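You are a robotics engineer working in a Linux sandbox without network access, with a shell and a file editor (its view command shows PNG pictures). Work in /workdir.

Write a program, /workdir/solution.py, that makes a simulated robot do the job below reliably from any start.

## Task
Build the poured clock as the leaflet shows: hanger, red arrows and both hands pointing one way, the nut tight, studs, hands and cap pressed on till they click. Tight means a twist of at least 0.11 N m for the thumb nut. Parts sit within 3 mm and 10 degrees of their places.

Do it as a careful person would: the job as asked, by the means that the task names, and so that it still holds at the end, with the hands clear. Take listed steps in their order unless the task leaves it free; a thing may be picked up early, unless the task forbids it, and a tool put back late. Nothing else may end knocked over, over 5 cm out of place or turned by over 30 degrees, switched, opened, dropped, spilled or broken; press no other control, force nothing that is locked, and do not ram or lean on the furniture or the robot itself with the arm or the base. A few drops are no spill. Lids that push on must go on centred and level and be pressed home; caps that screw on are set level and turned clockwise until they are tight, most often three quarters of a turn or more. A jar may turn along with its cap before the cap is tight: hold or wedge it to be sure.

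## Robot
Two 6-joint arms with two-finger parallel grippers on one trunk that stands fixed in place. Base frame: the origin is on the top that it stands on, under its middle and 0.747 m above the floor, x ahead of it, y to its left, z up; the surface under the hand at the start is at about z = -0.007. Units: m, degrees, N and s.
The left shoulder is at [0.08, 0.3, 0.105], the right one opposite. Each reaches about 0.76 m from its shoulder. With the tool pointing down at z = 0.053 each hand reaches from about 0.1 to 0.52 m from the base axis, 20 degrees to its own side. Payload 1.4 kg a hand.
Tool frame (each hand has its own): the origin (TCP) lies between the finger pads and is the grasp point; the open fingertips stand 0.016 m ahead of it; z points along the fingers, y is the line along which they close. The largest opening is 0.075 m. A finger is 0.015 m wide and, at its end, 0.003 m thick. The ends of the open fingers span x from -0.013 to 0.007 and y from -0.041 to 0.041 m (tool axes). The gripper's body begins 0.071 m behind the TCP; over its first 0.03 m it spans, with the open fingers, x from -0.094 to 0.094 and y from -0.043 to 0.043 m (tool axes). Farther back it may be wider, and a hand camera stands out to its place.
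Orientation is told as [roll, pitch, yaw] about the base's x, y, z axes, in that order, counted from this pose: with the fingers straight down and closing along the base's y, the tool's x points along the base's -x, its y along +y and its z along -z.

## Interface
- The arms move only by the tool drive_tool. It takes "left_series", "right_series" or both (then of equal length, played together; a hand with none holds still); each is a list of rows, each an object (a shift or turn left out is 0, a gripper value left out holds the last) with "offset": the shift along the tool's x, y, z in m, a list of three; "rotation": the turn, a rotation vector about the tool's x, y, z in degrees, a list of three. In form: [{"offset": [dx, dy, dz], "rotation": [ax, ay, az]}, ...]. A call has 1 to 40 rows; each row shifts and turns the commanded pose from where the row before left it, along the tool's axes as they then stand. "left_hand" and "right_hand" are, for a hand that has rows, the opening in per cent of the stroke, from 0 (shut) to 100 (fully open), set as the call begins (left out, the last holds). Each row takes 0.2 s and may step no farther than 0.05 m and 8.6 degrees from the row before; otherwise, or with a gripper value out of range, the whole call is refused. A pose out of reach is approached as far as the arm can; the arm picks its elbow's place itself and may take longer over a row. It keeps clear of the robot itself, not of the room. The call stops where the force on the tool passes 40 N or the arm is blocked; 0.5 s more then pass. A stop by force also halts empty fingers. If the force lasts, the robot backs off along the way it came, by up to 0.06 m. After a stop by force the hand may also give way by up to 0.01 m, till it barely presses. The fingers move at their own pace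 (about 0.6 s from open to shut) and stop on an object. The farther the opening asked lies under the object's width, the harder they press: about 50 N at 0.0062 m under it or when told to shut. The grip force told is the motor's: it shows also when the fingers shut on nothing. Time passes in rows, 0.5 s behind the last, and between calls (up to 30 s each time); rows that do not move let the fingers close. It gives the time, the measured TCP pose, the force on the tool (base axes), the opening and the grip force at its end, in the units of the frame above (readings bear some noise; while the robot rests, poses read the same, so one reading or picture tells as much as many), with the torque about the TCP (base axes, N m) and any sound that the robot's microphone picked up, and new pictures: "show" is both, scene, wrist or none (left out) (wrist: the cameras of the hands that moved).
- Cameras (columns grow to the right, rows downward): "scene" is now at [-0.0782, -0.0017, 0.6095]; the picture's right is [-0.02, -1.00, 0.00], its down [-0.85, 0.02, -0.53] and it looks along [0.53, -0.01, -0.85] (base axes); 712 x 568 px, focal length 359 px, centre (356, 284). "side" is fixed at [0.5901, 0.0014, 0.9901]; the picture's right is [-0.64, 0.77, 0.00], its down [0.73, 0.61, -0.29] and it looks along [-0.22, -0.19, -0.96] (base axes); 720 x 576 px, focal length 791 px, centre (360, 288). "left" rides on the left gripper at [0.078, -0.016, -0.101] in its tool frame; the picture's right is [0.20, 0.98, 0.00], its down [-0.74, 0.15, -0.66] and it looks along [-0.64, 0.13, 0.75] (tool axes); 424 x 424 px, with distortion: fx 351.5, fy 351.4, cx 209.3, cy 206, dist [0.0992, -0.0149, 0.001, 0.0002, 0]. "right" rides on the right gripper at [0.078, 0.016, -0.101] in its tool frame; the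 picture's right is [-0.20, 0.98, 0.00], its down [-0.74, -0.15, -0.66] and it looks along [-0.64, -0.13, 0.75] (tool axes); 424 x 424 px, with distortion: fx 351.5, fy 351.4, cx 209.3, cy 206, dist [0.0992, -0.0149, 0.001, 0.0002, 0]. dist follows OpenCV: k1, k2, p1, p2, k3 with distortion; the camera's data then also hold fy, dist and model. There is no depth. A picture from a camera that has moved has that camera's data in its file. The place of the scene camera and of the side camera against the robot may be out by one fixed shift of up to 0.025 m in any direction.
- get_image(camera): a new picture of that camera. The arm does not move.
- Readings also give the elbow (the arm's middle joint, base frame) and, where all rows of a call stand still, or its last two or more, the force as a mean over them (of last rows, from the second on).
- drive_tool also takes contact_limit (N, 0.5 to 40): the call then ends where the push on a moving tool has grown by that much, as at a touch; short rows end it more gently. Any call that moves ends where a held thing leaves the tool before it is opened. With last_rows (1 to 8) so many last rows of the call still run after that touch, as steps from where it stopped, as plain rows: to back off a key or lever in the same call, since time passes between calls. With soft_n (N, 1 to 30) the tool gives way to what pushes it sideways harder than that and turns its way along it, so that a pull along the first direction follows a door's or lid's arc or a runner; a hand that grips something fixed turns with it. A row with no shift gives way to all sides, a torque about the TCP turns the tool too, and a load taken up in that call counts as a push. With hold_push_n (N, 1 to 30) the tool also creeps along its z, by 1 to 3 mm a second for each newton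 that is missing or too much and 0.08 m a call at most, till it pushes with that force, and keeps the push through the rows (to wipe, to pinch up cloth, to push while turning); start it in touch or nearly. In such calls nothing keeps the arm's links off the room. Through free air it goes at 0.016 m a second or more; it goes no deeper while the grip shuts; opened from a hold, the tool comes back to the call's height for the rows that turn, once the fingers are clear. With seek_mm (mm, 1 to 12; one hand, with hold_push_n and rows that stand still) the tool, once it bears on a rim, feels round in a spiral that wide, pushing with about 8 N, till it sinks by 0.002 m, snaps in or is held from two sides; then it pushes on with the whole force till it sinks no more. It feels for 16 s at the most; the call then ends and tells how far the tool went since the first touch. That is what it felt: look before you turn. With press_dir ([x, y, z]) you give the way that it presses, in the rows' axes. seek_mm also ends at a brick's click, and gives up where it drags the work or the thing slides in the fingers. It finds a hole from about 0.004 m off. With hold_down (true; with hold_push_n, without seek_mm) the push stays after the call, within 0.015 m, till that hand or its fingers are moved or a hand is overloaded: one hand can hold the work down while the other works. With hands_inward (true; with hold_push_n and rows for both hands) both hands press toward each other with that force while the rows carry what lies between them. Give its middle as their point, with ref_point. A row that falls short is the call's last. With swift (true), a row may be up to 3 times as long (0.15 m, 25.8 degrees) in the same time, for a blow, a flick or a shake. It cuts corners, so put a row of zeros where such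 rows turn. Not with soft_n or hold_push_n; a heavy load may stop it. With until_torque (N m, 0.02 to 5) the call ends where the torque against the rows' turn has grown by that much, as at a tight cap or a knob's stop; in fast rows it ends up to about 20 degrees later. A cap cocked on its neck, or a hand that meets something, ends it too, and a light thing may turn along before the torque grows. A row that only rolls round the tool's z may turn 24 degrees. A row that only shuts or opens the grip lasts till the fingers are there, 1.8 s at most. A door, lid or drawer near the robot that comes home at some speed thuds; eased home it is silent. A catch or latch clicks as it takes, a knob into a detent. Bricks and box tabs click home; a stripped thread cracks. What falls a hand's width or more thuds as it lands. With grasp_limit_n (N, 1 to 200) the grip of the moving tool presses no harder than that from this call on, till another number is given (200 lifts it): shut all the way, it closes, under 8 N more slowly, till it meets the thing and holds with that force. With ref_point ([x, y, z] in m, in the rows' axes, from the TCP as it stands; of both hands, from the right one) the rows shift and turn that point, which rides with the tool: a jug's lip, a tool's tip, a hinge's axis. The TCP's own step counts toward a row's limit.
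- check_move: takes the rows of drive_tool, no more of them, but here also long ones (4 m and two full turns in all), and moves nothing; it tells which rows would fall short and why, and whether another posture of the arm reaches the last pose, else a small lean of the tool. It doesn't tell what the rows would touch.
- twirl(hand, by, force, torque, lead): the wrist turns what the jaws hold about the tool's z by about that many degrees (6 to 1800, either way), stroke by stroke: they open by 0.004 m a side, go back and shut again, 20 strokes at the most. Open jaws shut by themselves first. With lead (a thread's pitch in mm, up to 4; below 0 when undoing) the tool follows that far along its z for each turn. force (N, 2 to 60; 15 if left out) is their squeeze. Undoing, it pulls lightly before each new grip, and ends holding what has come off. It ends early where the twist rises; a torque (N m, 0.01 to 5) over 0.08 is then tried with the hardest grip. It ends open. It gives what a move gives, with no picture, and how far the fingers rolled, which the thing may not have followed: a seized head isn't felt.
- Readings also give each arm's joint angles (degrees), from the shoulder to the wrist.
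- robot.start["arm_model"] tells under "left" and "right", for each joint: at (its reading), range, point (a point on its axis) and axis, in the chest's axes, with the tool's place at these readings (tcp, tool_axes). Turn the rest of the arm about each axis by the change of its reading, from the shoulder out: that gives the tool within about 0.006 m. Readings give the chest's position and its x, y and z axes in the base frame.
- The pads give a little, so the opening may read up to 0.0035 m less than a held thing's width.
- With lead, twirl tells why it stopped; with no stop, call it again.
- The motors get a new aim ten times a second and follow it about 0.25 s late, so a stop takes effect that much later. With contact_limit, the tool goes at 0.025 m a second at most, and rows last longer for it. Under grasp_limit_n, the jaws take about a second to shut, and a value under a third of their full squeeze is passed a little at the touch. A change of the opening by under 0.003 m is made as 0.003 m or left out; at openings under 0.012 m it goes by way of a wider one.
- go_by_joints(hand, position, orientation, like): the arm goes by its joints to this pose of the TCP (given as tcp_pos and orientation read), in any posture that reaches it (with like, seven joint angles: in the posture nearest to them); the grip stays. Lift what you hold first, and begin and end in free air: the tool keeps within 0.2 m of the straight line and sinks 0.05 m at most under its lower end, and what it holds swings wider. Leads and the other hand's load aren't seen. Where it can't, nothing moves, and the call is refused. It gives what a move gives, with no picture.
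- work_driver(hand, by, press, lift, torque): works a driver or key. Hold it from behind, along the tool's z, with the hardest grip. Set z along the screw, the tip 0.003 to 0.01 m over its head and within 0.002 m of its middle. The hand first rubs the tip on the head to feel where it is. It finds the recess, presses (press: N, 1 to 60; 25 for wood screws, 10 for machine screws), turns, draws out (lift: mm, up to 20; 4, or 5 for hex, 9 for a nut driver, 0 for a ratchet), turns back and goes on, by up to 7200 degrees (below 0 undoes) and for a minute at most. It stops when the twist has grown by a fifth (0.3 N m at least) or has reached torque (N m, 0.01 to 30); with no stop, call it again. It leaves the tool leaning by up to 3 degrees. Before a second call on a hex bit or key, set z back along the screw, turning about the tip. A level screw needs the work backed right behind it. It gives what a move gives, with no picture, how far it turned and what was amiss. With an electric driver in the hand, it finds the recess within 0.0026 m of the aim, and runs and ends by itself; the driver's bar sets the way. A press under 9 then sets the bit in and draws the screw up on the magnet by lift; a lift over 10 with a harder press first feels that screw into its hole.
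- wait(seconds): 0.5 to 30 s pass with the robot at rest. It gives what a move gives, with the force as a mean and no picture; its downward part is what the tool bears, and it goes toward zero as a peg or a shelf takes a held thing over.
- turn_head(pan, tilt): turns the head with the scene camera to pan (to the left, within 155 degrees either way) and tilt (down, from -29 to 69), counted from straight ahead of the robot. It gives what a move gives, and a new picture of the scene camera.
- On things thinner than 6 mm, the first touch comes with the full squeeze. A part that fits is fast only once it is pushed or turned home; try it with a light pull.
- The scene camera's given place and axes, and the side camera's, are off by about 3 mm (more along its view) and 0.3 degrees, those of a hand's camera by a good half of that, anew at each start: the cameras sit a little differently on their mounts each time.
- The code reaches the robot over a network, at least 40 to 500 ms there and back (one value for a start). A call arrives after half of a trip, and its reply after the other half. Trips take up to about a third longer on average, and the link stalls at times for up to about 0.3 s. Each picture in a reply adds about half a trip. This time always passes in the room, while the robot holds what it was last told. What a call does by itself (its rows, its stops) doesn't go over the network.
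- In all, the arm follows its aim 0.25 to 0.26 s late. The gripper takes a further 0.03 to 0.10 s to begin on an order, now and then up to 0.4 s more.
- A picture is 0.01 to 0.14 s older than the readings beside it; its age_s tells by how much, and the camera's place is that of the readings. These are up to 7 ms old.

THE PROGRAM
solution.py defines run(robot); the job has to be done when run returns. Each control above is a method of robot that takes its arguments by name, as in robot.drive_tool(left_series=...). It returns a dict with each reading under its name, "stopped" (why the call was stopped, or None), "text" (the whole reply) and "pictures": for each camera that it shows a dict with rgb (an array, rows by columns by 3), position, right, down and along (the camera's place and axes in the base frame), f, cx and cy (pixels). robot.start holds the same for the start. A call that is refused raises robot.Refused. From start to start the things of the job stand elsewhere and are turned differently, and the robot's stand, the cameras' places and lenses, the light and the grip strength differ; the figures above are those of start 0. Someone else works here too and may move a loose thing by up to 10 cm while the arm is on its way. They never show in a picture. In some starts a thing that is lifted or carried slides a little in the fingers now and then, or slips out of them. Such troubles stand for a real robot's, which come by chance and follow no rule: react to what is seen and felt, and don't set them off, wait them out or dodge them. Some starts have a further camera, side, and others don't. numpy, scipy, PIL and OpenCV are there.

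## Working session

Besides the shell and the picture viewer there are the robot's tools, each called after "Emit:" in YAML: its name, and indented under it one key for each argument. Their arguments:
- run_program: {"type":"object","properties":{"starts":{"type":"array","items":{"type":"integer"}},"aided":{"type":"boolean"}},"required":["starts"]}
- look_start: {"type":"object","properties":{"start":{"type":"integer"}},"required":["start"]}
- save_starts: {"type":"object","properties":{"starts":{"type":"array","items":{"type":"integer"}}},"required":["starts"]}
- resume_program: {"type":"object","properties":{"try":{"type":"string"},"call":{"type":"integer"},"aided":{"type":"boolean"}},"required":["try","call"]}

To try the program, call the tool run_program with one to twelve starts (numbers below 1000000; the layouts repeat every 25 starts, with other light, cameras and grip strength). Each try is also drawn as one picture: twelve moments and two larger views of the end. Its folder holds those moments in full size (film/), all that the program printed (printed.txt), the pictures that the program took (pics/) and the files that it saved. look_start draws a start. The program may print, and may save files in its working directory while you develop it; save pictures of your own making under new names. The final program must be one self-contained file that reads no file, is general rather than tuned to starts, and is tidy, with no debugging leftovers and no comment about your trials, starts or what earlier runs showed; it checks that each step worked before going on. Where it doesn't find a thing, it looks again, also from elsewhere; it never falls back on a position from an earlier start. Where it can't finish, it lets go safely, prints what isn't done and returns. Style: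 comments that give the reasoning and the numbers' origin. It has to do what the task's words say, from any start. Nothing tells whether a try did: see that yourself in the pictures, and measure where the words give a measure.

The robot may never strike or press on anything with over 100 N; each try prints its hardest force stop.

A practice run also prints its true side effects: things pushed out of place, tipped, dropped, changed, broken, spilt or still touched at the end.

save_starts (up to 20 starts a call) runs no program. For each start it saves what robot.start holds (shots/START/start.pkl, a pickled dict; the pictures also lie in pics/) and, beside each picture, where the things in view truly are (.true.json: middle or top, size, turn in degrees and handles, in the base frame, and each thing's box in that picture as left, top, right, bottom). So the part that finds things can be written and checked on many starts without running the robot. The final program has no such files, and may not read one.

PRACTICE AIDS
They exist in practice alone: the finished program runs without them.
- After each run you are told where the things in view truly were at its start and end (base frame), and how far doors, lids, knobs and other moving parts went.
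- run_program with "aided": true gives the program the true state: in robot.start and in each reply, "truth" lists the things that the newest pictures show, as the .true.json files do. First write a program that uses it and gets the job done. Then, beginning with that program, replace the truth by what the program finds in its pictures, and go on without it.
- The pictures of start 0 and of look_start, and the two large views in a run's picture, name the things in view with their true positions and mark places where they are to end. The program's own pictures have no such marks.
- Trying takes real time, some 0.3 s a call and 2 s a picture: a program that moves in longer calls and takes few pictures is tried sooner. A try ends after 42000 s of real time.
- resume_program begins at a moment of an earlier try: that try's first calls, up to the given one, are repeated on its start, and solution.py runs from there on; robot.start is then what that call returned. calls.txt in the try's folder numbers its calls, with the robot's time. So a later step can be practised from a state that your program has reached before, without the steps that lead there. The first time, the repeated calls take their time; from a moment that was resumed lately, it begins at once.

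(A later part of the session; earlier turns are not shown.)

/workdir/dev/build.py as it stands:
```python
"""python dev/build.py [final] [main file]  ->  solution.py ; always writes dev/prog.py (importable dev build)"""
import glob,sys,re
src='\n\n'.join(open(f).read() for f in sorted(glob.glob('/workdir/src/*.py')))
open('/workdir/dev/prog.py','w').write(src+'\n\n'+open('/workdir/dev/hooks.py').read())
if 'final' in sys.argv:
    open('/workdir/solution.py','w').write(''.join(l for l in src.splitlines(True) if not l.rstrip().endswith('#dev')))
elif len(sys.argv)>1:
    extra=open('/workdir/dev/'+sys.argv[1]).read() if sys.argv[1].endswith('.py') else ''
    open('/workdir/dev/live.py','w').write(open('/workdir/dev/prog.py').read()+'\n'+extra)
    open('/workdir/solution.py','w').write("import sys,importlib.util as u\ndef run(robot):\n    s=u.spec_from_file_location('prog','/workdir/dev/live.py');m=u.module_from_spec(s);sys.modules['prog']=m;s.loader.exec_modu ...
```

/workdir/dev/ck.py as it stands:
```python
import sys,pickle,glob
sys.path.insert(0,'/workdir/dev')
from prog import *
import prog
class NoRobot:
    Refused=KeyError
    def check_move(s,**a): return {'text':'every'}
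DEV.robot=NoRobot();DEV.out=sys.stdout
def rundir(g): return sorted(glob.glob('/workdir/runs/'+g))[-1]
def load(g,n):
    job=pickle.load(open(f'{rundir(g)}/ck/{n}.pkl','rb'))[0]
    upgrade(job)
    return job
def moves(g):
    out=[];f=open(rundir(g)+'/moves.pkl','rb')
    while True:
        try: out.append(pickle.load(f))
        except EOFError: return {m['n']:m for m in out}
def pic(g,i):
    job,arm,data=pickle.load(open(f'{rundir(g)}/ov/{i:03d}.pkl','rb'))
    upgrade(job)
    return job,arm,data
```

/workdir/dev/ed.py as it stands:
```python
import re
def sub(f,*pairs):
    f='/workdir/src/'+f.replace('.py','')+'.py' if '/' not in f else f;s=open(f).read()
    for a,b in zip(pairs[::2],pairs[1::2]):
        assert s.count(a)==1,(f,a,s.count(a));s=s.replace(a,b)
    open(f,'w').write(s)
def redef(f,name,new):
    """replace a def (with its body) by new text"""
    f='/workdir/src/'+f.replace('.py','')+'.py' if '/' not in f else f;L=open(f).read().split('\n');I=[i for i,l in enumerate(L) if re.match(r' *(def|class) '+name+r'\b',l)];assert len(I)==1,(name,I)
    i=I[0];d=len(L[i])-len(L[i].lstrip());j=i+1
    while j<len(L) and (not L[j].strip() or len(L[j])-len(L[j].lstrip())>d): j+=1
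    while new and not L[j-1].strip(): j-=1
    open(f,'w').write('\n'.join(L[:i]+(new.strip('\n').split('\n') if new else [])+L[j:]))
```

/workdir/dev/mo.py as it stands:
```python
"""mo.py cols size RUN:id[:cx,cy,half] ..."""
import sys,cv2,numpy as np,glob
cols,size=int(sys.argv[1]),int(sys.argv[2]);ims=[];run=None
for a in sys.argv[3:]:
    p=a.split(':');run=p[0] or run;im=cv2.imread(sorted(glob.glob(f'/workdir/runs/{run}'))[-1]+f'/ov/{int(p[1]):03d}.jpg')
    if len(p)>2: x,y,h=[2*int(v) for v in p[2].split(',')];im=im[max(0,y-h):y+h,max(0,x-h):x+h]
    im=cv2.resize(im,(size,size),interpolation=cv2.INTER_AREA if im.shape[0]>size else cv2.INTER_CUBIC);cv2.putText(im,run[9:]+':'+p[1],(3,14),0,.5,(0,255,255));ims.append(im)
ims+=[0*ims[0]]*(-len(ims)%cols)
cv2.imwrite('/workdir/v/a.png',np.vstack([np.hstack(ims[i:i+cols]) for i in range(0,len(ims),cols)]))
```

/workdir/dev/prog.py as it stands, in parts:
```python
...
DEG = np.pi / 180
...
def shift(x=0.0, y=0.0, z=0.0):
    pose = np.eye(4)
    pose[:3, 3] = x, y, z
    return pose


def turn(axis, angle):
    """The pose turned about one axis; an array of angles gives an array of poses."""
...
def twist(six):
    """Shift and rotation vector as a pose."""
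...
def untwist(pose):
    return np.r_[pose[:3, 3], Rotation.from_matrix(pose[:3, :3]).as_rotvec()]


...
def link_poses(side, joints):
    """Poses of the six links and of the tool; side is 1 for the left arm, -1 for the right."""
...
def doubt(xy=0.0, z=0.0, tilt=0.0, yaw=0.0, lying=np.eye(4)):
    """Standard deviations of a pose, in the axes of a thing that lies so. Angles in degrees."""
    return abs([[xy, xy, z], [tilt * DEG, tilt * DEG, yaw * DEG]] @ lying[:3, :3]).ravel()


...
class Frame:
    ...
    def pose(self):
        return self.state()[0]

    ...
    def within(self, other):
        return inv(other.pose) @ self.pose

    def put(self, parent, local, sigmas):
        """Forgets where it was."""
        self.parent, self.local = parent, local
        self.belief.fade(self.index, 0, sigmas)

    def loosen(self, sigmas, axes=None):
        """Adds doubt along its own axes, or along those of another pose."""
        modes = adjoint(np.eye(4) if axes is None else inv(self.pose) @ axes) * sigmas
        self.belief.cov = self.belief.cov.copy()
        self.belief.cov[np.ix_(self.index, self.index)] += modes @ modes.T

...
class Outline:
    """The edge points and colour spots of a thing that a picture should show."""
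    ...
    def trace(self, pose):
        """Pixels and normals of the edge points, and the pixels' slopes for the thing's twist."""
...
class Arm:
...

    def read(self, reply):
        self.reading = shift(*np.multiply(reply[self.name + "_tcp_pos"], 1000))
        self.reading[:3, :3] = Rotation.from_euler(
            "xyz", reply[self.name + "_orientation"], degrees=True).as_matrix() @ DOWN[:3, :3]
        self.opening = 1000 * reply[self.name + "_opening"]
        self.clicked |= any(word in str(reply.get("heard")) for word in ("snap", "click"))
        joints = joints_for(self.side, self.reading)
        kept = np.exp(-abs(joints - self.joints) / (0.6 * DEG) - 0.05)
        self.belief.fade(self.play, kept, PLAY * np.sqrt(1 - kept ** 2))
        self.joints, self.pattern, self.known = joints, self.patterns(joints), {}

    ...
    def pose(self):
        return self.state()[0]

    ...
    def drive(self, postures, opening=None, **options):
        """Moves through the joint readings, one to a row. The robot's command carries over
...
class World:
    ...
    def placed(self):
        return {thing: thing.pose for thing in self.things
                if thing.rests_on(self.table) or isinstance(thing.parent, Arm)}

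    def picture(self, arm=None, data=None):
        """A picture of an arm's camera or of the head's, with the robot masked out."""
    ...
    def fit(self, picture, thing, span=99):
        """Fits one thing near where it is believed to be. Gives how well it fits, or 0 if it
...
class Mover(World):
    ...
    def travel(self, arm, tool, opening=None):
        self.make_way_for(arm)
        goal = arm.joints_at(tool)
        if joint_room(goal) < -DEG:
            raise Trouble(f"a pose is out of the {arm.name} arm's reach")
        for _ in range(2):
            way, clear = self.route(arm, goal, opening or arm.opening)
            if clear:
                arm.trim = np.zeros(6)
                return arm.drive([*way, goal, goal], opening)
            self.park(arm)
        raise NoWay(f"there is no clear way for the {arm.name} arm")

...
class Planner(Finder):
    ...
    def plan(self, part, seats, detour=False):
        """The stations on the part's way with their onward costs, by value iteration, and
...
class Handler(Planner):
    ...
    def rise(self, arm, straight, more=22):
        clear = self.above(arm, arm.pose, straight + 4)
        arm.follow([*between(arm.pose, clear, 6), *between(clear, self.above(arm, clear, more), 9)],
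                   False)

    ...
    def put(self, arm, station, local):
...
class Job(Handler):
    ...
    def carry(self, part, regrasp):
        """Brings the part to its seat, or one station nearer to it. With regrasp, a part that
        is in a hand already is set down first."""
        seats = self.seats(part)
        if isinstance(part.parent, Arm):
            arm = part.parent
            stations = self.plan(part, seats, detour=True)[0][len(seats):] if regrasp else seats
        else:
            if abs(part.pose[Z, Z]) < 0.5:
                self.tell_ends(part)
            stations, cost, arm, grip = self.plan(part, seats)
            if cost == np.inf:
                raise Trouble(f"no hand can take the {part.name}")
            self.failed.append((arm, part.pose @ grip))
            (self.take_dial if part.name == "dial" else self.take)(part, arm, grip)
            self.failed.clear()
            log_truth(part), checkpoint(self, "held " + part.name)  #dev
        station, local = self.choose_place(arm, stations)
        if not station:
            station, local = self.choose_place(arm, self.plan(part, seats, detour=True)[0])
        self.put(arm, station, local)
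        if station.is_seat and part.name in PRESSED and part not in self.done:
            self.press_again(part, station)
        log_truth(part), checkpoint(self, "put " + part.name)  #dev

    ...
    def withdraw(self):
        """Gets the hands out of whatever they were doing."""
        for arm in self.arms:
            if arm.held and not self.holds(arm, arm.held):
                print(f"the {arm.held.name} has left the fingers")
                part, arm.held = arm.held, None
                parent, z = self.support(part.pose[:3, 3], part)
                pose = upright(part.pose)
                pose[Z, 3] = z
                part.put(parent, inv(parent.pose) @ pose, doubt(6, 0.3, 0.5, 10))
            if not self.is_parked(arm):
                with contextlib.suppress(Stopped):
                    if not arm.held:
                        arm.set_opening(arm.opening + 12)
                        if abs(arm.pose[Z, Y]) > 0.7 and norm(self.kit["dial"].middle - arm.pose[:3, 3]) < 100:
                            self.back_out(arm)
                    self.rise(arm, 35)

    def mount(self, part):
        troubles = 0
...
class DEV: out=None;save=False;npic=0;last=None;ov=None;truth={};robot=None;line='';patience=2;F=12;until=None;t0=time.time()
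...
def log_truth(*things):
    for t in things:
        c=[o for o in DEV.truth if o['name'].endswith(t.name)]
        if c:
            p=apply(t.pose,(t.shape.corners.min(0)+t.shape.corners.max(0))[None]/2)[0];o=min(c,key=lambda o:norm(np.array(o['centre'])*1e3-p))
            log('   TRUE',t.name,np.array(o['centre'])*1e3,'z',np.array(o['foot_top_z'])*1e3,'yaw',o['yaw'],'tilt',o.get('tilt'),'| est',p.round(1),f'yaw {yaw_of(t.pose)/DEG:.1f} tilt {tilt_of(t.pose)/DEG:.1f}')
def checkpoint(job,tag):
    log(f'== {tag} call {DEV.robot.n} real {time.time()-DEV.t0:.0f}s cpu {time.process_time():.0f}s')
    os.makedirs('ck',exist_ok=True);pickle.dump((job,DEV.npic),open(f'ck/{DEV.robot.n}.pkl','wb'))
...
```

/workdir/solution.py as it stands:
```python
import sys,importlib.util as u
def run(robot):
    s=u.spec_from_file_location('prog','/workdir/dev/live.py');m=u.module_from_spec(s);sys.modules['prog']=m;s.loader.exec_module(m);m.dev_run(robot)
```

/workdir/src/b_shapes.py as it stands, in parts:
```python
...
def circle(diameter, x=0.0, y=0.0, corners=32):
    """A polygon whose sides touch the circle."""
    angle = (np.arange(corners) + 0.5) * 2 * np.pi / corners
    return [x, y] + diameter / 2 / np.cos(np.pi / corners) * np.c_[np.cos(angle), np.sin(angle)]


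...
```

Emit:
resume_program:
  try: "052_start15"
  call: 589
  aided: true

```text
start 15: the program ran to its end; ended at 1334 s after 370 calls; force stops 0; side effects: none; picture: runs/054_start15/film.png
truly, at the start (base frame, m): clock holder middle [0.455, -0.176, 0.015], turned -131.0 degrees; clock movement middle [0.313, -0.241, 0.027], turned -136.0 degrees; steel hanger middle [0.608, -0.267, 0.017], turned -38.0 degrees; rubber washer middle [0.522, -0.377, 0.018], turned -128.0 degrees; poured dial middle [0.26, 0.018, 0.036], turned -64.0 degrees; steel washer middle [0.562, -0.408, 0.017], turned -128.0 degrees; thumb nut middle [0.601, -0.438, 0.021], turned -128.0 degrees; hour stud middle [0.752, -0.44, 0.005], turned -51.0 degrees; hour stud middle [0.625, -0.486, 0.013], turned 173.0 degrees; hour stud middle [0.738, -0.355, 0.005], turned -109.0 degrees; hour hand middle [0.67, -0.293, 0.02], turned 142.0 degrees; minute hand middle [0.701, -0.335, 0.02], turned 142.0 degrees; red cap middle [0.187, -0.229, 0.005], turned -34.0 degrees; parts board middle [0.622, -0.347, 0.011], turned -38.0 degrees; wooden puck middle [0.26, 0.018, 0.016], turned -104.0 degrees; leaflet middle [0.641, -0.028, 0.131], turned -39.0 degrees
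truly, at the end (base frame, m): clock holder middle [0.455, -0.176, 0.015], turned -131.0 degrees; clock movement middle [0.445, -0.168, 0.039], turned -131.0 degrees; poured dial middle [0.444, -0.168, 0.034], turned -135.0 degrees; thumb nut middle [0.445, -0.168, 0.042], turned -104.0 degrees; hour stud middle [0.402, -0.126, 0.039], turned -75.0 degrees; hour stud middle [0.402, -0.211, 0.039], turned -151.0 degrees; hour stud middle [0.486, -0.126, 0.039], turned -55.0 degrees; hour stud middle [0.487, -0.211, 0.039], turned -6.0 degrees; hour hand middle [0.457, -0.179, 0.053], turned -131.0 degrees; minute hand middle [0.467, -0.189, 0.059], turned -133.0 degrees; red cap middle [0.445, -0.168, 0.069], turned -137.0 degrees
the right arm stopped: stopped in row 5 (right hand): the arm was blocked (hand on something outside); the commanded pose is now the measured one
the right arm stopped: right hand out of reach, approached as far as the arm can
The clock is built.
```

```bash
cd /workdir/dev; grep -n -B10 -A6 "TROUBLE" ../runs/054_start15/log.txt | cut -c1-260
```

```text
116-   off [ 0.45 -0.18  1.78]
117-  c732 r 3r at [ 489.2 -124.1   52.7] lag [-1.3 -0.3 -5.6] F [-0. -0.  2.] op 10.9   
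118-   p241:  dial(68 0.85 0.6 m0.8) move!(53 0.62 0.5 m1.7) move!(53 0.62 0.5 m2.5) thum(47 0.98 0.0 m3.7) thum(46 0.96 0.0 m2.4) stud!(41 0.61 0.3 m0.7) stud!(41 0.68 0.3 m0.8) stud!(25 0.61 1.0 m1.4) stud!(22 0.61 0.5 m1.6) hour!(31 0.65 0.5 m0.3) minu(20 0
119-   off [ 1.63 -0.2   0.2 ]
120-  c734 r 5r at [ 487.9 -127.1   51.8] lag [-21.  -18.3 -26.2] F [-2.  1.  2.] op 10.9   
121-  c735 r 5r at [ 485.7 -127.2   49.3] lag [-48.6 -30.5 -54.7] F [-1.  2.  9.] op 10.9   
122-  c736 r 5r at [ 483.9 -126.9   44.9] lag [-78.9 -44.3 -76. ] F [-0.  1. 13.] op 11.2   
123-  c737 r 5r at [ 481.1 -127.1   41.6] lag [-109.9  -58.5  -92.7] F [ 2.  2. 18.] op 11.2   
124-  c738 r 5r at [ 479.4 -126.7   36.2] lag [-137.3  -71.4  -99.5] F [ 0.  1. 21.] op 11.2   
125-  c739 r 5r at [ 488.6 -123.8   49.1] lag [-169.8  -84.5 -119.3] F [-2. -2.  3.] op 11.2  stopped in row 5 (right hand): the arm was blocked (hand on something outside); the commanded pose is now the measured one {'stops so far': 1, 'stopped in row 5 (righ
126:TROUBLE the right arm stopped: stopped in row 5 (right hand): the arm was blocked (hand on something outside); the commanded pose is now the measured one
127-== trouble call 739 real 190s cpu 16s
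128-  c740 r 11r at [ 481.9 -126.2   94.5] lag [ 7.4  2.  18.9] F [ 0. -0. -1.] op 11.2   {'stops so far': 1}
129-   check right hand would fall short: row 4, 36 (row 4: joint 4 at its end (1 is at the shoulder); 
130-   check right hand would fall short: row 4, 36 (row 4: joint 4 at its end (1 is at the shoulder); 
131-   check right hand would fall short: row 4, 35, 36 (row 4: joint 4 at its end (1 is at the shoulde
132-   check right hand would fall short: row 4, 35, 36 (row 4: joint 4 at its end (1 is at the shoulde
133-   check right hand would fall short: row 4, 36 (row 4: joint 4 at its end (1 is at the shoulder); 
134-   check right hand would fall short: row 4, 36 (row 4: joint 4 at its end (1 is at the shoulder); 
135-   check right hand would fall short: row 4, 36 (row 4: joint 4 at its end (1 is at the shoulder); 
136-   check right hand would fall short: row 4, 36 (row 4: joint 4 at its end (1 is at the shoulder); 
137-   check right hand would fall short: row 4, 36 (row 4: joint 4 at its end (1 is at the shoulder); 
138-   check right hand would fall short: row 4, 36 (row 4: joint 4 at its end (1 is at the shoulder); 
139-   check right hand would fall short: row 4, 36 (row 4: joint 4 at its end (1 is at the shoulder); 
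140-   check right hand would fall short: row 4, 29, 30, 31, 32, 33, 34, 35, 36 (row 4: joint 4 at its 
141-  route arch 1 crowding 120.0 rows 11.9
142-  c753 r 12r at [ 300.3 -290.4  392.8] lag [-28.1  -5.    4.5] F [ 1. -0.  1.] op 11.2   {'right hand out of reach, approached as far as the arm can': 'row 12 (row 12: joint 4 at its end (1 is at the shoulder); short by 0.013 m and 0.0 degrees)', 'stops so
143:TROUBLE the right arm stopped: right hand out of reach, approached as far as the arm can
144-== trouble call 753 real 199s cpu 16s
145-  c754 r 5r at [ 318.7 -290.1  430.3] lag [3.1 0.4 1.6] F [-1.  0. -2.] op 11.2   {'stops so far': 1}
146-  c756 r 2r at [ 270.5 -294.9  398.3] lag [ 3.  -0.1 -1.9] F [ 0.  2. -1.] op 11.2   {'stops so far': 1}
147-  c758 l 19r at [ 386.6 -147.7  134.4] lag [-0.1 -3.9  0.9] F [-1.  1. -1.] op 74.9 {'left_hand': 100.0}  {'stops so far': 1}
148-   p242:  dial(315 0.78 1.0 m1.7) dial(314 0.94 0.9 m1.4)* boar(209 0.91 0.9 m2.1) hold(143 0.69 0.8 m0.8) hold(143 0.69 0.8 m0.3) thum(68 0.90 0.7 m2.0) minu(40 0.90 0.9 m0.2) stud(36 1.00 0.8 m0.4) stud(33 0.91 0.7 m0.9) stud(26 0.96 0.7 m0.2) move!(20 0
149-plan stud right lean 58 way 33 tip 0 cost 2.3 pick 1.3 19 stations
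```

```bash
cd /workdir/dev; sed -n 100,116p ../runs/054_start15/log.txt | cut -c1-200; ./E <<'X'
from ck import *
for run in ('049_start0','049_start11','049_start19','049_start5','049_start20','048_start10','048_start14'):
    M=list(moves(run).values())
    for side in (1,-1):
        ms=[m for m in M if m['side']==side];st=[m['n'] for m in ms if m['stopped']]
        def stat(sel):
            if not sel: return '-'
            E=[]
            for m in sel:
                a=link_poses(side,m['aim'])[6];b=link_poses(side,m['q'])[6]
                E.append(np.r_[a[:3,3]-b[:3,3],Rotation.from_matrix(a[:3,:3]@b[:3,:3].T).as_rotvec()/DEG])
            return f'{len(sel):3d} {np.median(E,0).round(1)}'
        low=[m for m in ms if m['rows']>7 and link_poses(side,m['q'])[6][2,3]<200 and not m['stopped']]
        if st: print(run,side,len(st),'before',stat([m for m in low if m['n']<st[0]]),'after',stat([m for m in low if m['n']>st[-1]]))
        else: print(run,side,0,'before',stat(low))
X
```

```text
  c721 r 3r at [ 737.8 -356.8   18.2] lag [-1.1 -1.2 -0.8] F [ 7. -1.  0.] op 11.2 {'grasp_limit_n': 15, 'right_hand': 0.0}  
  c722 r 5r at [ 739.4 -358.3   45.7] lag [-1.7 -1.9 -1.2] F [2. 0. 1.] op 10.9   
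   p236:  minu(137 0.96 1.0 m1.0) boar(55 0.71 0.5 m0.6) boar(55 0.73 0.5 m0.2) stud!(51 0.33 0.8 m1.8) stud!(39 0.36 0.8 m1.5)
   in hand [ 0.28  3.54 -0.02 17.17 -9.22 -0.06]
   TRUE stud [ 740. -355.   34.] z [25. 42.] yaw -112.0 tilt 18 | est [ 745.6 -354.7   29.9] yaw 0.2 tilt 19.7
== held stud call 723 real 129s cpu 14s
  c724 r 13r at [ 486.7 -124.3   73.9] lag [0.6 0.6 4.2] F [ 1.  1. -0.] op 10.9   
   p237:  dial(74 0.95 0.7 m1.1) thum(64 0.95 0.6 m1.5) move(57 0.72 0.5 m0.7) move(57 0.75 0.5 m0.5) hour(52 0.73 0.4 m0.5) hour(52 0.75 0.3 m0.5) stud!(52 0.38 0.8 m1.8) stud!(38 0.43 0.7 m1.5) boar
  c726 r 2r at [ 486.9 -125.    62.8] lag [ 0.8  0.9 -3. ] F [0. 0. 1.] op 10.9   
   p238:  dial(81 0.88 0.7 m0.4) move(49 0.71 0.5 m1.1) move(51 0.73 0.5 m0.7) thum(48 1.00 0.1 m1.4) stud!(52 0.52 0.8 m1.7) stud!(43 0.53 0.7 m3.6) hour!(37 0.73 0.2 m0.9) hour(37 0.92 0.2 m0.8) min
   miss [ 1.23  0.6  -0.4 ]
  c728 r 2r at [ 487.8 -123.8   62.3] lag [2.4 1.2 0.4] F [-2. -2. -2.] op 10.9   
   p239:  dial(80 0.88 0.6 m0.8) move!(53 0.66 0.5 m0.7) move!(54 0.63 0.5 m0.5) stud!(51 0.51 0.7 m1.8) stud!(40 0.51 0.7 m2.9) thum(44 1.00 0.1 m0.2) hour!(40 0.60 0.3 m0.4) hour!(40 0.65 0.3 m0.7) 
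   miss [ 0.4  -0.04 -0.2 ]
  c730 r 5r at [ 488.5 -124.    54.6] lag [-0.5  0.  -3.6] F [-0. -1.  1.] op 10.9   
   p240:  dial(76 0.86 0.6 m0.7) move!(52 0.65 0.5 m0.8) move(51 0.73 0.5 m0.8) thum(47 0.94 -0.0 m0.9) thum(45 0.93 -0.0 m0.6) stud!(38 0.61 0.7 m1.3) stud!(31 0.39 0.7 m0.8) stud!(37 0.70 0.5 m1.4) 
   off [ 0.45 -0.18  1.78]
049_start0 1 0 before  11 [-2.4 -0.5  3.1 -0.2  0.1 -0. ]
049_start0 -1 2 before  70 [-0.1 -0.3 -0.1 -0.  -0.  -0.1] after  15 [ 0.1  0.6  0.4 -0.  -0.2 -0.2]
049_start11 1 2 before  67 [-0.1  0.1  0.1  0.   0.1  0. ] after   5 [ 0.2 -0.8  0.9 -0.3  0.2 -0.4]
049_start11 -1 0 before  30 [-0.6  0.3  0.6  0.   0.  -0.1]
049_start19 1 2 before  55 [-0.3 -0.4 -1.1 -0.1 -0.1 -0.1] after  13 [ 0.5 -1.5  1.2 -0.1 -0.2 -0.2]
049_start19 -1 0 before  42 [-0.8 -0.8 -0.2 -0.1  0.  -0.1]
049_start5 1 2 before  71 [ 0.1 -0.2 -0.6  0.  -0.   0. ] after  14 [-0.3 -0.4  0.7 -0.2  0.2 -0.3]
049_start5 -1 0 before  39 [-0.4  0.1 -0.9 -0.   0.  -0. ]
049_start20 1 0 before  36 [-0.5 -1.8  0.3 -0.6 -0.1  0.3]
049_start20 -1 2 before  92 [ 0.3 -0.3 -0.   0.   0.  -0.1] after  44 [ 0.3 -1.1  0.6 -0.1  0.1  0.1]
048_start10 1 2 before  48 [ 0.1  0.2 -0.   0.   0.   0.1] after   4 [-0.2 -0.2  0.9 -0.   0.3 -0.1]
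048_start10 -1 0 before  47 [ 0.3 -0.2  0.2  0.  -0.1 -0.1]
048_start14 1 2 before  54 [ 0.3  0.2 -0.5  0.   0.1 -0. ] after  12 [0.1 0.  0.  0.2 0.2 0. ]
048_start14 -1 0 before  68 [-2.6  0.2 -0.7 -0.1  0.3 -0. ]
```

```bash
cd /workdir/dev; ./E mo.py 3 400 054_start15:235:212,190,70 :236:212,190,70 :237:212,190,70 :239:212,190,70 :240:212,190,70 :241:212,190,70
```

```text
(no output)
```

View /workdir/v/a.png

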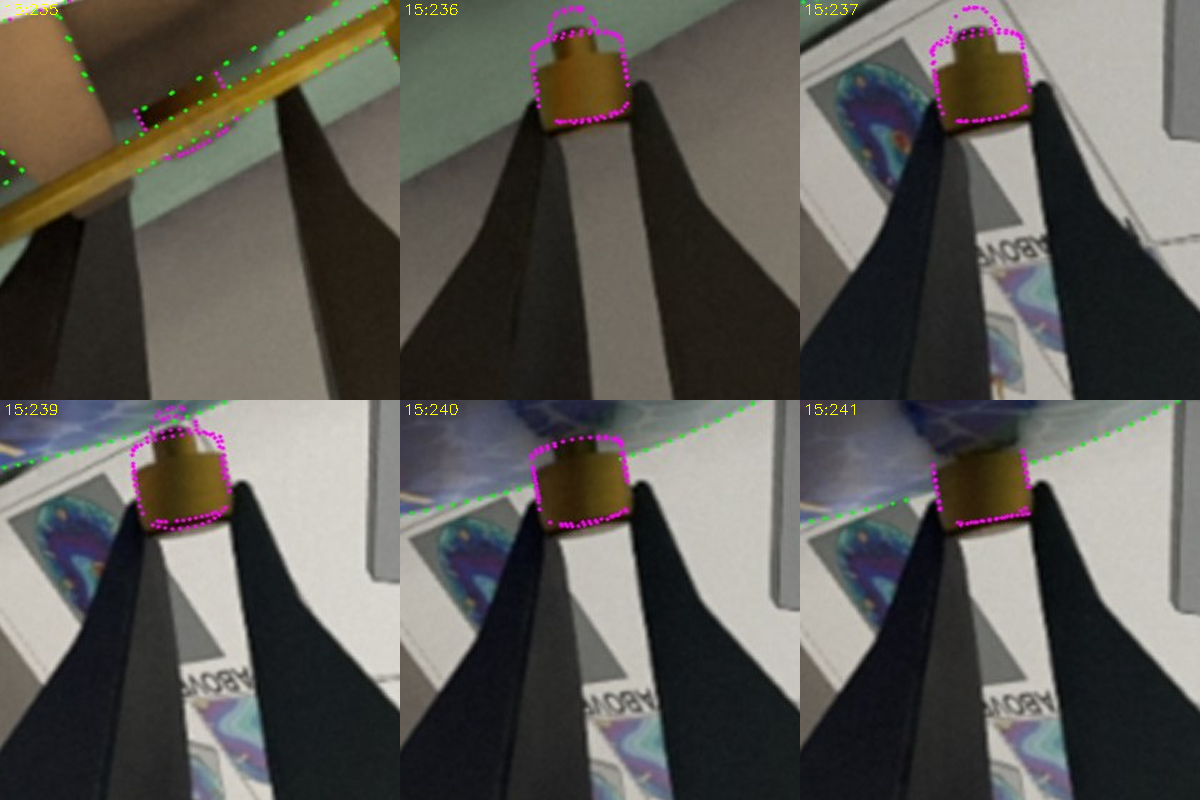

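```bash
cd /workdir/dev; grep -n "def rough_fit" -A75 ../src/d_vision.py | cut -d- -f2- ; ./E <<'X'
from ck import *
for i in (236,237,239):
  for sg in ([1.5,0.2,1.5,2,10,2],[3,0.2,3,2,15,2],[2.5,0.2,2.5,2,6,2]):
    j,arm,data=pic('054_start15',i);p=j.picture(arm,data);s=arm.held;a=s.within(arm)
    s.loosen(np.array(sg)*[1,1,1,DEG,DEG,DEG],arm.pose@shift(z=12))
    m=j.fit(p,s);print(i,sg,round(m,2),untwist(inv(a)@s.within(arm))*[1,1,1,57,57,57],DEV.line);DEV.line=''
X
```

```text
234:def rough_fit(outline, riders, random, span):
    """Where the doubt spans several pixels, tries poses drawn from it against ever less
    blurred edges and colours, within some span (mm and degrees). What rides on the thing
    helps. Gives the change of the mean."""
    picture, thing = outline.picture, outline.thing
    pose, slopes = thing.seen_from(picture.camera)
    cov = slopes @ thing.belief.cov @ slopes.T + np.diag(doubt(0.01, 0.01, 0.01, 0.01) ** 2)
    root = np.linalg.cholesky(inv(inv(cov) + np.diag(doubt(span, 99, 99, span) ** -2)))
    flow = outline.trace(pose)[2].reshape(-1, 6) @ root / np.sqrt(len(outline.edges))
    _, sizes, modes = np.linalg.svd(flow, full_matrices=False)
    if sizes[0] < 1.2:
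        return 0
    modes = modes @ root.T
    points, normals, spots = [], [], []
    parts = [outline] + [rider for rider in riders if len(rider.edges)]
    for part in parts:
        local = part.thing.within(thing)
        points.append(apply(local, part.edges[:, :3]))
        normals.append(part.trace(pose @ local)[1])
        spots.append(np.c_[apply(local, part.spots[:, :3]), part.spots[:, 3:]])
    points, normals, spots = (np.concatenate(a) for a in (points, normals, spots))
    some = random.permutation(len(points))[:160]
    count = int(np.clip(40 * np.prod(np.hypot(1, sizes / 6)), 300, 2500))
    draws = random.normal(0, 1.3, (count, 6))
    draws[0] = 0
    for blur in (7, 4, 4, 2, 2, 1)[0 if sizes[0] > 12 else 2 if sizes[0] > 4 else 3:]:
        poses = pose @ twist(draws @ modes)
        pixels = picture.project(apply(poses, points[some]))
        merit = (picture.along_edge(pixels, normals[some], blur).mean(1) * (1 + 1.2 * blur)
                 + picture.colour_match(poses, spots, blur) / (1 + len(parts))
                 - 0.004 * (draws ** 2).sum(1))
        best = draws[np.argsort(-merit)[:count // 30]]
        nudge = random.normal(0, 1, (count // 2, 6)) / np.hypot(1.5, sizes / (0.5 * blur))
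        draws = np.r_[best, np.resize(best, nudge.shape) + nudge]
    return thing.belief.cov @ slopes.T @ inv(cov) @ (best[0] @ modes)


def fine_fit(outline, prior):
    """Pulls the outline onto the picture's edges, as an iterated Kalman update from the mean
    prior. Gives the share of the points that then lie on an edge."""
    picture, thing, belief = outline.picture, outline.thing, outline.thing.belief
    for reach in (4, 3, 2, 1.5):
        pose, slopes = thing.seen_from(picture.camera)
        pixels, normals, flow = outline.trace(pose)
        offsets, strength = (picture.tint_edges(thing.name, pixels, normals, reach) if outline.by_tint
                             else picture.nearest_edges(pixels, normals, reach))
        rows = np.einsum("nk,nkj->nj", normals, flow)
        misses = offsets + rows @ slopes @ (belief.mean - prior)
        # Blur makes a thing look 0.3 pixels bigger or smaller; that is not taken for distance.
        swell = ((pixels - pixels.mean(0)) * normals).sum(1)
        swell *= 0.3 / (swell.std() + abs(swell.mean()) + 1e-6)
        left = offsets
        for _ in range(3):
            # Edges are found within 0.4 pixels, but only some 60 of them err independently.
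            weights = strength / (1 + (left / (0.25 * reach)) ** 2) / (1 + len(rows) / 60) / 0.16
            system = np.c_[swell, rows, misses] * np.sqrt(weights)[:, None]
            small = np.linalg.qr(np.r_[system, np.eye(1, 8), np.zeros((7, 8))], mode="r")[1:7, 1:]
            change = belief.gain(small[:, :6] @ slopes) @ small[:, 6]
            left = misses - rows @ slopes @ change
        belief.mean = prior + change
    belief.mean = prior
    belief.update(small[:, :6] @ slopes, small[:, 6])
    return np.mean((abs(left) < (1 if outline.by_tint else 0.8)) & (strength > 0))
236 [1.5, 0.2, 1.5, 2, 10, 2] 0.0 [ 0.  0. -0.  0. -0.  0.]  stud!(35 0.27 0.8 m1.0)
236 [3, 0.2, 3, 2, 15, 2] 0.0 [ 0.  0. -0.  0. -0.  0.]  stud!(36 0.42 0.8 m2.5)
236 [2.5, 0.2, 2.5, 2, 6, 2] 0.0 [ 0.  0. -0.  0. -0.  0.]  stud!(49 0.57 0.4 m1.2)
237 [1.5, 0.2, 1.5, 2, 10, 2] 0.0 [ 0. -0.  0. -0. -0. -0.]  stud!(34 0.41 0.7 m1.2)
237 [3, 0.2, 3, 2, 15, 2] 0.0 [ 0. -0.  0. -0. -0. -0.]  stud!(36 0.41 0.7 m2.5)
237 [2.5, 0.2, 2.5, 2, 6, 2] 0.0 [ 0. -0.  0. -0. -0. -0.]  stud!(44 0.48 0.7 m2.1)
239 [1.5, 0.2, 1.5, 2, 10, 2] 0.0 [-0.  0. -0.  0. -0.  0.]  stud!(38 0.32 0.7 m2.9)
239 [3, 0.2, 3, 2, 15, 2] 0.0 [-0.  0. -0.  0. -0.  0.]  stud!(35 0.48 0.6 m2.6)
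239 [2.5, 0.2, 2.5, 2, 6, 2] 0.0 [-0.  0. -0.  0. -0.  0.]  stud!(39 0.41 0.6 m3.9)
```

```bash
cd /workdir/dev; grep -n "^class Outline" -A72 ../src/d_vision.py | cut -d- -f2-; ./E <<'X'
from ck import *
j,arm,data=pic('054_start15',236);p=j.picture(arm,data);s=arm.held;a=s.within(arm)
m0,c0=j.belief.mean,j.belief.cov
for pitch in range(-30,31,10):
  out=''
  for dz in (1,2,3,4):
    j.belief.mean,j.belief.cov=m0,c0
    c=(a@[0,0,9,1])[:3]
    s.put(arm,shift(*c)@turn(Y,pitch*DEG)@shift(*-c)@a@shift(z=dz),doubt(0.5,0.5,2,0))
    m=j.fit(p,s);out+=DEV.line;DEV.line=''
  print(pitch,out)
X
```

```text
186:class Outline:
    """The edge points and colour spots of a thing that a picture should show."""

    def __init__(self, picture, thing, blockers):
        self.picture, self.thing = picture, thing
        pose, eye = thing.pose, picture.camera.pose[:3, 3]
        # A held thing lies partly before the fingers, so their mask won't do for it.
        masked = thing.parent is not picture.camera.parent
        blockers = [(other.shape, place) for other, place in blockers.items()
                    if other is not thing or len(thing.shape.solids) > 1]
        if not masked and thing.shape.solids:
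            blockers.append((thing.parent.shape, thing.parent.pose))
        edges = thing.shape.edges
        sight = apply(inv(pose), eye[None]) - edges[:, :3]
        left, right = (sight * edges[:, 6:9]).sum(1) > 0, (sight * edges[:, 9:12]).sum(1) > 0
        plain = (sight * (edges[:, 6:9] + edges[:, 9:12])).sum(1) > 0.7 * norm(sight, axis=1)
        edges = edges[(left ^ right) | (plain & (edges[:, 12] > 0))]    # not at a grazing angle
        self.by_tint = thing.name in KNOBS and masked and thing.root.name != "holder"
        if self.by_tint:                # only the silhouette counts
            beside = apply(pose, edges[:, :3] + 0.2 * (edges[:, 6:9] + edges[:, 9:12]))
            edges = edges[~hidden(2 * beside - eye, eye, [(thing.shape, pose)])]
        pixels = picture.project(apply(thing.within(picture.camera), edges[:, :3]))
        # Points closer than 2.5 pixels would tell the same.
        keep = np.unique(np.floor(pixels / 2.5) @ [1, 1e4], return_index=True)[1]
        total = len(keep)
        keep = keep[picture.shows(pixels[keep], masked)]
        self.edges = edges[keep][~hidden(apply(pose, edges[keep, :3]), eye, blockers)]
        self.share = len(self.edges) / max(total, 1)
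        spots = thing.shape.spots[:None if len(self.edges) else 0]
        self.spots = spots[~hidden(apply(pose, spots[:, :3]), eye, blockers)]

    def trace(self, pose):
        """Pixels and normals of the edge points, and the pixels' slopes for the thing's twist."""
        points, project = self.edges[:, :3], self.picture.project
        pixels = project(apply(pose, points))
        along = project(apply(pose, points + 0.01 * self.edges[:, 3:6])) - pixels
        normals = along[:, ::-1] * [1, -1] / (norm(along, axis=1, keepdims=True) + 1e-12)
        slopes = (project(apply(pose @ twist(1e-5 * np.eye(6)), points)) - pixels) / 1e-5
        return pixels, normals, np.moveaxis(slopes, 0, -1)

    def colour_share(self):
        """How well the spots in view have their colours; a half if there are none."""
        pose = self.thing.within(self.picture.camera)
        spots = self.spots[self.picture.shows(self.picture.project(apply(pose, self.spots[:, :3])))]
        return ((self.picture.colour_match(pose, spots, 0) + 0.05)
                / (np.maximum(spots[:, 4], 0).sum() + 0.1))


def rough_fit(outline, riders, random, span):
    """Where the doubt spans several pixels, tries poses drawn from it against ever less
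    blurred edges and colours, within some span (mm and degrees). What rides on the thing
    helps. Gives the change of the mean."""
    picture, thing = outline.picture, outline.thing
    pose, slopes = thing.seen_from(picture.camera)
    cov = slopes @ thing.belief.cov @ slopes.T + np.diag(doubt(0.01, 0.01, 0.01, 0.01) ** 2)
    root = np.linalg.cholesky(inv(inv(cov) + np.diag(doubt(span, 99, 99, span) ** -2)))
    flow = outline.trace(pose)[2].reshape(-1, 6) @ root / np.sqrt(len(outline.edges))
    _, sizes, modes = np.linalg.svd(flow, full_matrices=False)
    if sizes[0] < 1.2:
        return 0
    modes = modes @ root.T
    points, normals, spots = [], [], []
    parts = [outline] + [rider for rider in riders if len(rider.edges)]
    for part in parts:
        local = part.thing.within(thing)
        points.append(apply(local, part.edges[:, :3]))
        normals.append(part.trace(pose @ local)[1])
        spots.append(np.c_[apply(local, part.spots[:, :3]), part.spots[:, 3:]])
    points, normals, spots = (np.concatenate(a) for a in (points, normals, spots))
    some = random.permutation(len(points))[:160]
    count = int(np.clip(40 * np.prod(np.hypot(1, sizes / 6)), 300, 2500))
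    draws = random.normal(0, 1.3, (count, 6))
    draws[0] = 0
-30  stud!(45 0.49 0.8 m2.7) stud!(43 0.49 0.6 m3.9) stud!(44 0.48 0.6 m5.1) stud!(37 0.41 0.4 m0.8)
-20  stud!(45 0.51 0.8 m3.1) stud!(48 0.40 0.7 m4.2) stud!(50 0.52 0.7 m4.8) stud!(47 0.40 0.4 m2.5)
-10  stud!(49 0.55 0.7 m3.4) stud!(47 0.45 0.7 m4.5) stud!(47 0.51 0.3 m2.2) stud!(44 0.52 0.3 m3.7)
0  stud!(44 0.61 0.1 m1.9) stud(42 0.71 0.1 m2.6) stud(44 0.70 0.1 m4.1) stud!(47 0.64 0.1 m5.7)
10  stud(46 0.70 0.1 m1.3) stud(43 0.72 0.1 m2.9) stud(46 0.70 0.1 m4.7) stud(45 0.73 0.1 m6.5)
20  stud!(43 0.58 0.6 m0.6) stud!(47 0.57 0.6 m2.1) stud!(46 0.59 0.6 m3.9) stud!(44 0.61 0.6 m5.8)
30  stud!(48 0.56 0.6 m1.1) stud!(50 0.54 0.6 m1.9) stud!(49 0.43 0.8 m2.5) stud!(50 0.32 0.8 m4.1)
```

```bash
cd /workdir/dev; grep -n '"stud"' ../src/b_shapes.py; ./E <<'X'
from ck import *
j,arm,data=pic('054_start15',236);p=j.picture(arm,data);s=arm.held;a=s.within(arm)
m0,c0=j.belief.mean,j.belief.cov;ims=[]
print(a.round(2))
for pitch,dz,fit in ((0,0,0),(5,2,0),(5,2,1),(10,1,1)):
    j.belief.mean,j.belief.cov=m0,c0
    c=(a@[0,0,9,1])[:3]
    s.put(arm,shift(*c)@turn(Y,pitch*DEG)@shift(*-c)@a@shift(z=dz),doubt(1.5,1.5,4,0))
    if fit: m=j.fit(p,s);print(DEV.line,untwist(inv(a)@s.within(arm))*[1,1,1,57,57,57]);DEV.line=''
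    o=Outline(p,s,j.placed());im=cv2.resize((p.rgb[110:180,170:240,::-1]*1.6).clip(0,255).astype('uint8'),None,fx=5,fy=5,interpolation=cv2.INTER_CUBIC)
    for u in o.trace(s.within(p.camera))[0]: cv2.circle(im,tuple(np.round((u-[170,110]+.5)*5).astype(int)),1,(0,255,0),-1)
    ims.append(im)
cv2.imwrite('/workdir/v/a.png',np.hstack(ims))
X
```

```text
238:    "stud": knob_shape([(12, 4.6), (12, 12.2), (11.1, 13.3), (9, 13.7)], GOLD)
242:KNOBS = ("stud", "cap")
250:         "stud": (0.4, 2.4, -3), "hour hand": (39, 4, -2), "minute hand": (45.4, 4.2, -2),
[[-0.57  0.33 -0.75 15.  ]
 [ 0.5   0.87  0.01 -0.08]
 [ 0.65 -0.37 -0.66 18.37]
 [ 0.    0.    0.    1.  ]]
 stud!(46 0.61 0.4 m1.4) [-0.53  0.3   2.03  2.48  4.31  0.04]
 stud(45 0.64 0.3 m0.6) [-1.59  0.35  0.57  3.47  8.46  0.18]
```

View /workdir/v/a.png

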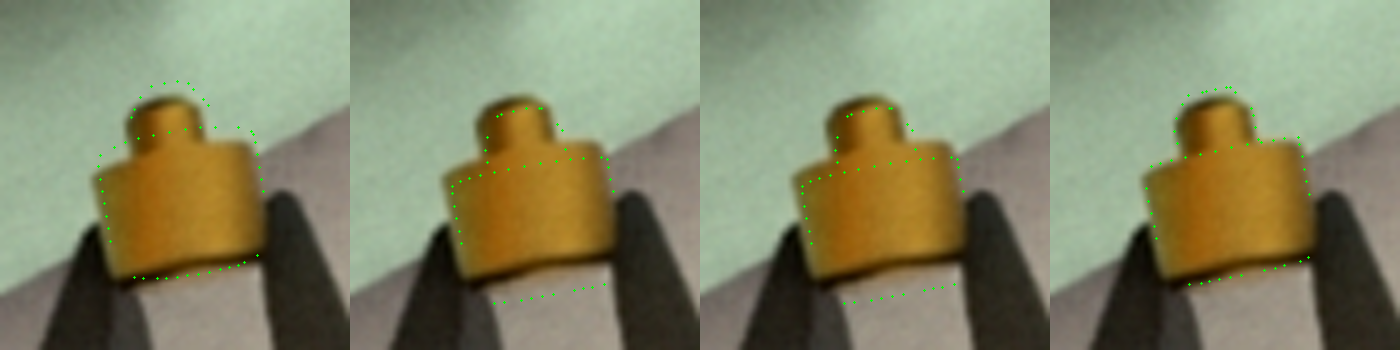

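```bash
cd /workdir/dev; grep -n "^def knob_shape" -A22 ../src/b_shapes.py | cut -d- -f2-; sed -n 228,261p ../src/b_shapes.py; ./E <<'X'
from ed import *
sub('k_job','''            arm = part.parent
            stations = self.plan(part, seats, detour=True)[0][len(seats):] if regrasp else seats
''','''            arm, stations = part.parent, seats
''','''            log_truth(part), checkpoint(self, "held " + part.name)  #dev
''','''            regrasp = part.name != "dial" and abs(grip[Z, Y]) > ASKEW
            log_truth(part), checkpoint(self, "held " + part.name)  #dev
        if regrasp:
            stations = self.plan(part, seats, detour=True)[0][len(seats):]
''')
sub('e_arm','''    def read(self, reply):''','''    def resync(self):
        """In free air the arm is within a few millimetres of the robot's command, which the
        one kept here is eased toward. After a stop under load it may be far out."""
        error = untwist(inv(link_poses(self.side, self.aim)[6]) @ self.reading)
        self.command = self.command @ twist(error * (0.2 if (abs(error) < MOST_TRIM).all() else 1))

    def read(self, reply):''')
sub('g_motion','''                return arm.drive([*way, goal, goal], opening)''','''                arm.drive([*way, goal, goal], opening)
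                return arm.resync()''')
sub('k_job','''                    self.rise(arm, 35)
''','''                    self.rise(arm, 35)
                    arm.resync()
''')
X
```

```text
189:def knob_shape(profile, kind):
    """A stud or the cap: 12 mm wide and round."""
    top = profile[-1][1]
    shape = Shape(1).lathe(profile).colour(kind, circle(5, corners=6), top)
    shape.colour(kind, circle(10, corners=6), profile[0][1])
    return shape.colour(kind, circle(30, corners=8), top - 5, -0.7)


def leaflet_shape():
    """An A3 sheet that leans back on its foot; the origin is under its front edge."""
    foot, top = box(-210, 210, 0, 136), box(-210, 210, 134, 136)
    shape = Shape(6).loft([(foot, 0, False), (top, 265, False)])
    shape.solid(np.r_[at_height(box(-210, 210, 0, 195), 0), at_height(foot, 3)])
    for part in (0.07, 0.36, 0.65, 0.94):
        y, z = [134 * part - 1], 265 * part
        shape.colour(PAPER, grid(np.linspace(-195, 195, 7), y), z, 0.25)
        shape.colour(PAPER, grid((-232, 232), y), z, -0.08)
    shape.colour(PAPER, grid((-150, 0, 150), [145]), 287, -0.2)
    return shape.colour(TABLE, grid(np.linspace(-195, 195, 7), [-14]), 0, 0.4)


def finger_outline(opening):
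    """Lines of both fingers that their camera sees against the background, in tool axes."""
            "steel washer": (-10, -85, 0), "thumb nut": (40, -85, 0),
            "hour hand": (5, 88, np.pi), "minute hand": (55, 88, np.pi)}
SHAPES = {
    "holder": holder_shape(), "board": board_shape(), "dial": dial_shape(),
    "movement": movement_shape(), "leaflet": leaflet_shape(), "hanger": hanger_shape(),
    "puck": Shape(3).prism(circle(76, corners=64), 0, 35).colour(WOOD, circle(50, corners=8), 35),
    "rubber washer": washer_shape(24, 3, DARK), "steel washer": washer_shape(20, 1.6, GREY),
    "thumb nut": nut_shape(),
    "hour hand": hand_shape(6, 6.4, 27.7, 40, GREY),
    "minute hand": hand_shape(4.2, 4.4, 47.6, 68, GOLD),
    "stud": knob_shape([(12, 4.6), (12, 12.2), (11.1, 13.3), (9, 13.7)], GOLD)
    .lathe([(3.5, 0), (6, 1.8), (6, 4.6)]),
    "cap": knob_shape([(12, 0), (12, 9), (6, 12.2)], RED),
}
KNOBS = ("stud", "cap")
ROUND = KNOBS + ("rubber washer", "steel washer", "thumb nut")
PRESSED = KNOBS + ("hour hand", "minute hand")
# The leaflet's steps in their order. For each part: the height of its seat on what takes it
# (the nut's is the top of the thread), the height over that below which it has passed every
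# edge on which it can catch, and the height at which the hand aims.
SEATS = {"movement": (12, 2.5, -2), "hanger": (17.1, 9, 4.5), "rubber washer": (18.3, 11, 5),
         "dial": (21.2, 15, 12.5), "steel washer": (26.2, 7, 4), "thumb nut": (33.5, 2.8, -2),
         "stud": (0.4, 2.4, -3), "hour hand": (39, 4, -2), "minute hand": (45.4, 4.2, -2),
         "cap": (52.2, 2.5, -3)}
NUT_DOWN = 27.7                         # the nut's height on the movement when it is tight


def resting_poses(thing):
    """How a thing can rest on a level face: upright, and a knob also on its side or head."""
    if thing.name not in KNOBS:
        return [np.eye(4)]
    height = thing.shape.corners[:, Z].max()
    return [np.eye(4), shift(z=6) @ turn(Y, np.pi / 2) @ shift(z=-height / 2),
            shift(z=height) @ turn(Y, np.pi)]
```

```bash
cd /workdir/dev; python build.py run; echo "049_start20 786" > resume.txt
```

```text
(no output)
```

Emit:
resume_program:
  try: "049_start20"
  call: 786
  aided: true

```text
start 20: the program ran to its end; ended at 1108 s after 44 calls; force stops 0; side effects: none; picture: runs/055_start20/film.png
truly, at the start (base frame, m): clock holder middle [0.496, -0.216, 0.015], turned -40.0 degrees; clock movement middle [0.148, -0.194, 0.027], turned 162.0 degrees; steel hanger middle [0.615, -0.357, 0.017], turned -44.0 degrees; rubber washer middle [0.518, -0.457, 0.018], turned -134.0 degrees; poured dial middle [0.3, -0.035, 0.036], turned -72.0 degrees; steel washer middle [0.554, -0.492, 0.018], turned -134.0 degrees; thumb nut middle [0.59, -0.527, 0.021], turned -134.0 degrees; hour stud middle [0.66, -0.251, 0.006], turned -15.0 degrees; hour stud middle [0.361, -0.185, 0.006], turned -158.0 degrees; hour stud middle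 [0.731, -0.499, 0.006], turned -61.0 degrees; hour stud middle [0.647, -0.299, 0.006], turned 136.0 degrees; hour hand middle [0.674, -0.39, 0.02], turned 136.0 degrees; minute hand middle [0.7, -0.435, 0.02], turned 136.0 degrees; red cap middle [0.293, -0.258, 0.005], turned 109.0 degrees; wooden puck middle [0.3, -0.035, 0.016], turned -112.0 degrees; leaflet middle [0.578, 0.024, 0.131], turned -43.0 degrees
truly, at the end (base frame, m): clock holder middle [0.496, -0.216, 0.015], turned -40.0 degrees; clock movement middle [0.488, -0.226, 0.039], turned -40.0 degrees; steel hanger middle [0.504, -0.209, 0.028], turned -45.0 degrees; rubber washer middle [0.487, -0.225, 0.03], turned -108.0 degrees; poured dial middle [0.487, -0.226, 0.034], turned -43.0 degrees; steel washer middle [0.487, -0.225, 0.038], turned -108.0 degrees; thumb nut middle [0.488, -0.226, 0.042], turned -123.0 degrees; hour stud middle [0.531, -0.267, 0.039], turned -48.0 degrees; hour stud middle [0.446, -0.269, 0.039], turned -171.0 degrees; hour stud middle [0.731, -0.499, 0.006], turned -61.0 degrees; hour stud middle [0.443, -0.185, 0.039], turned 134.0 degrees; hour hand middle [0.674, -0.39, 0.02], turned 136.0 degrees; minute hand middle [0.7, -0.434, 0.02], turned 136.0 degrees; red cap middle [0.293, -0.258, 0.005], turned 109.0 degrees
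no hand can take the stud
no hand can take the stud
no hand can take the stud
Stopping: the stud could not be put in its place.
Not done: stud, hour hand, minute hand, cap
```

```bash
cd /workdir/dev; grep -v "check\|route" ../runs/055_start20/log.txt | sed 's/lag.*//' | cut -c1-150 | head -20; ./E mo.py 3 420 $(grep -o "^   p[0-9]*" ../runs/055_start20/log.txt | sed 's/ *p/055_start20:/' | sed -n 2,4p)
```

```text
== surveyed call 786 real 0s cpu 1s
  c787 r 3r at [ 528.6 -262.4   92.2] 
  c788 r 11r at [ 529.9 -262.6  151.8] 
  c789 r 8r at [ 441.1 -243.9  146.9] 
   p248:  dial(295 0.90 0.9 m1.2) hold!(144 0.48 0.7 m2.5) hold(144 0.84 0.7 m0.9)* thum(68 0.96 0.9 m2.3) boar(49 1.00 0.8 m1.5) stud(35 0.97 0.7 m3.
  c792 r 9r at [ 269.7 -299.7  398.7] 
  c797 r 16r at [ 587.1 -347.7   61.7] 
   p249:  boar!(159 0.41 0.9 m4.4) boar!(174 0.26 0.8 m4.4) hour!(99 0.43 1.0 m6.6) hour(99 0.86 1.0 m4.8)* hold!(54 0.56 0.7 m1.8) hold!(55 0.51 0.7 
  c799 r 21r at [ 542.8 -378.2   57.6] 
   p250:  boar(329 0.95 0.9 m1.2)
  c801 r 10r at [ 527.5 -503.7   57.5] 
   p251:  boar(263 0.99 0.8 m1.5)
  c803 r 15r at [ 492.4 -202.3   96.8] 
   p252:  dial(187 0.91 1.0 m1.9) thum(88 0.93 0.8 m2.2) hold!(61 0.52 0.8 m2.3) hold(62 0.92 0.8 m0.8)* move!(36 0.67 0.5 m2.9) move(36 0.86 0.5 m1.9
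  c805 r 14r at [ 688.5 -472.6   70.2] 
   p253:  boar(166 0.59 0.8 m4.7) boar(168 0.68 0.8 m5.4) minu(115 0.85 1.0 m2.1) hour(66 0.98 0.4 m2.0) stud(34 1.00 0.8 m0.6)=2.93 stud(32 0.84 0.8 
  c807 r 23r at [ 672.5 -454.5   54.1] 
   p254:  boar(152 0.82 0.8 m2.2) boar(152 0.84 0.8 m1.8) minu(127 0.86 0.9 m1.7) hour!(17 0.65 0.5 m1.2) stud(30 0.97 0.2 m0.4)=2.51 stud!(26 0.62 0.
   TRUE stud [ 731. -499.    6.] z [-1. 12.] yaw -61.0 tilt 0 | est [ 735.4 -493.7    5.6] yaw 0.0 tilt 0.0
plan stud left lean 40 way 0 tip 0 cost inf pick inf 7 stations
```

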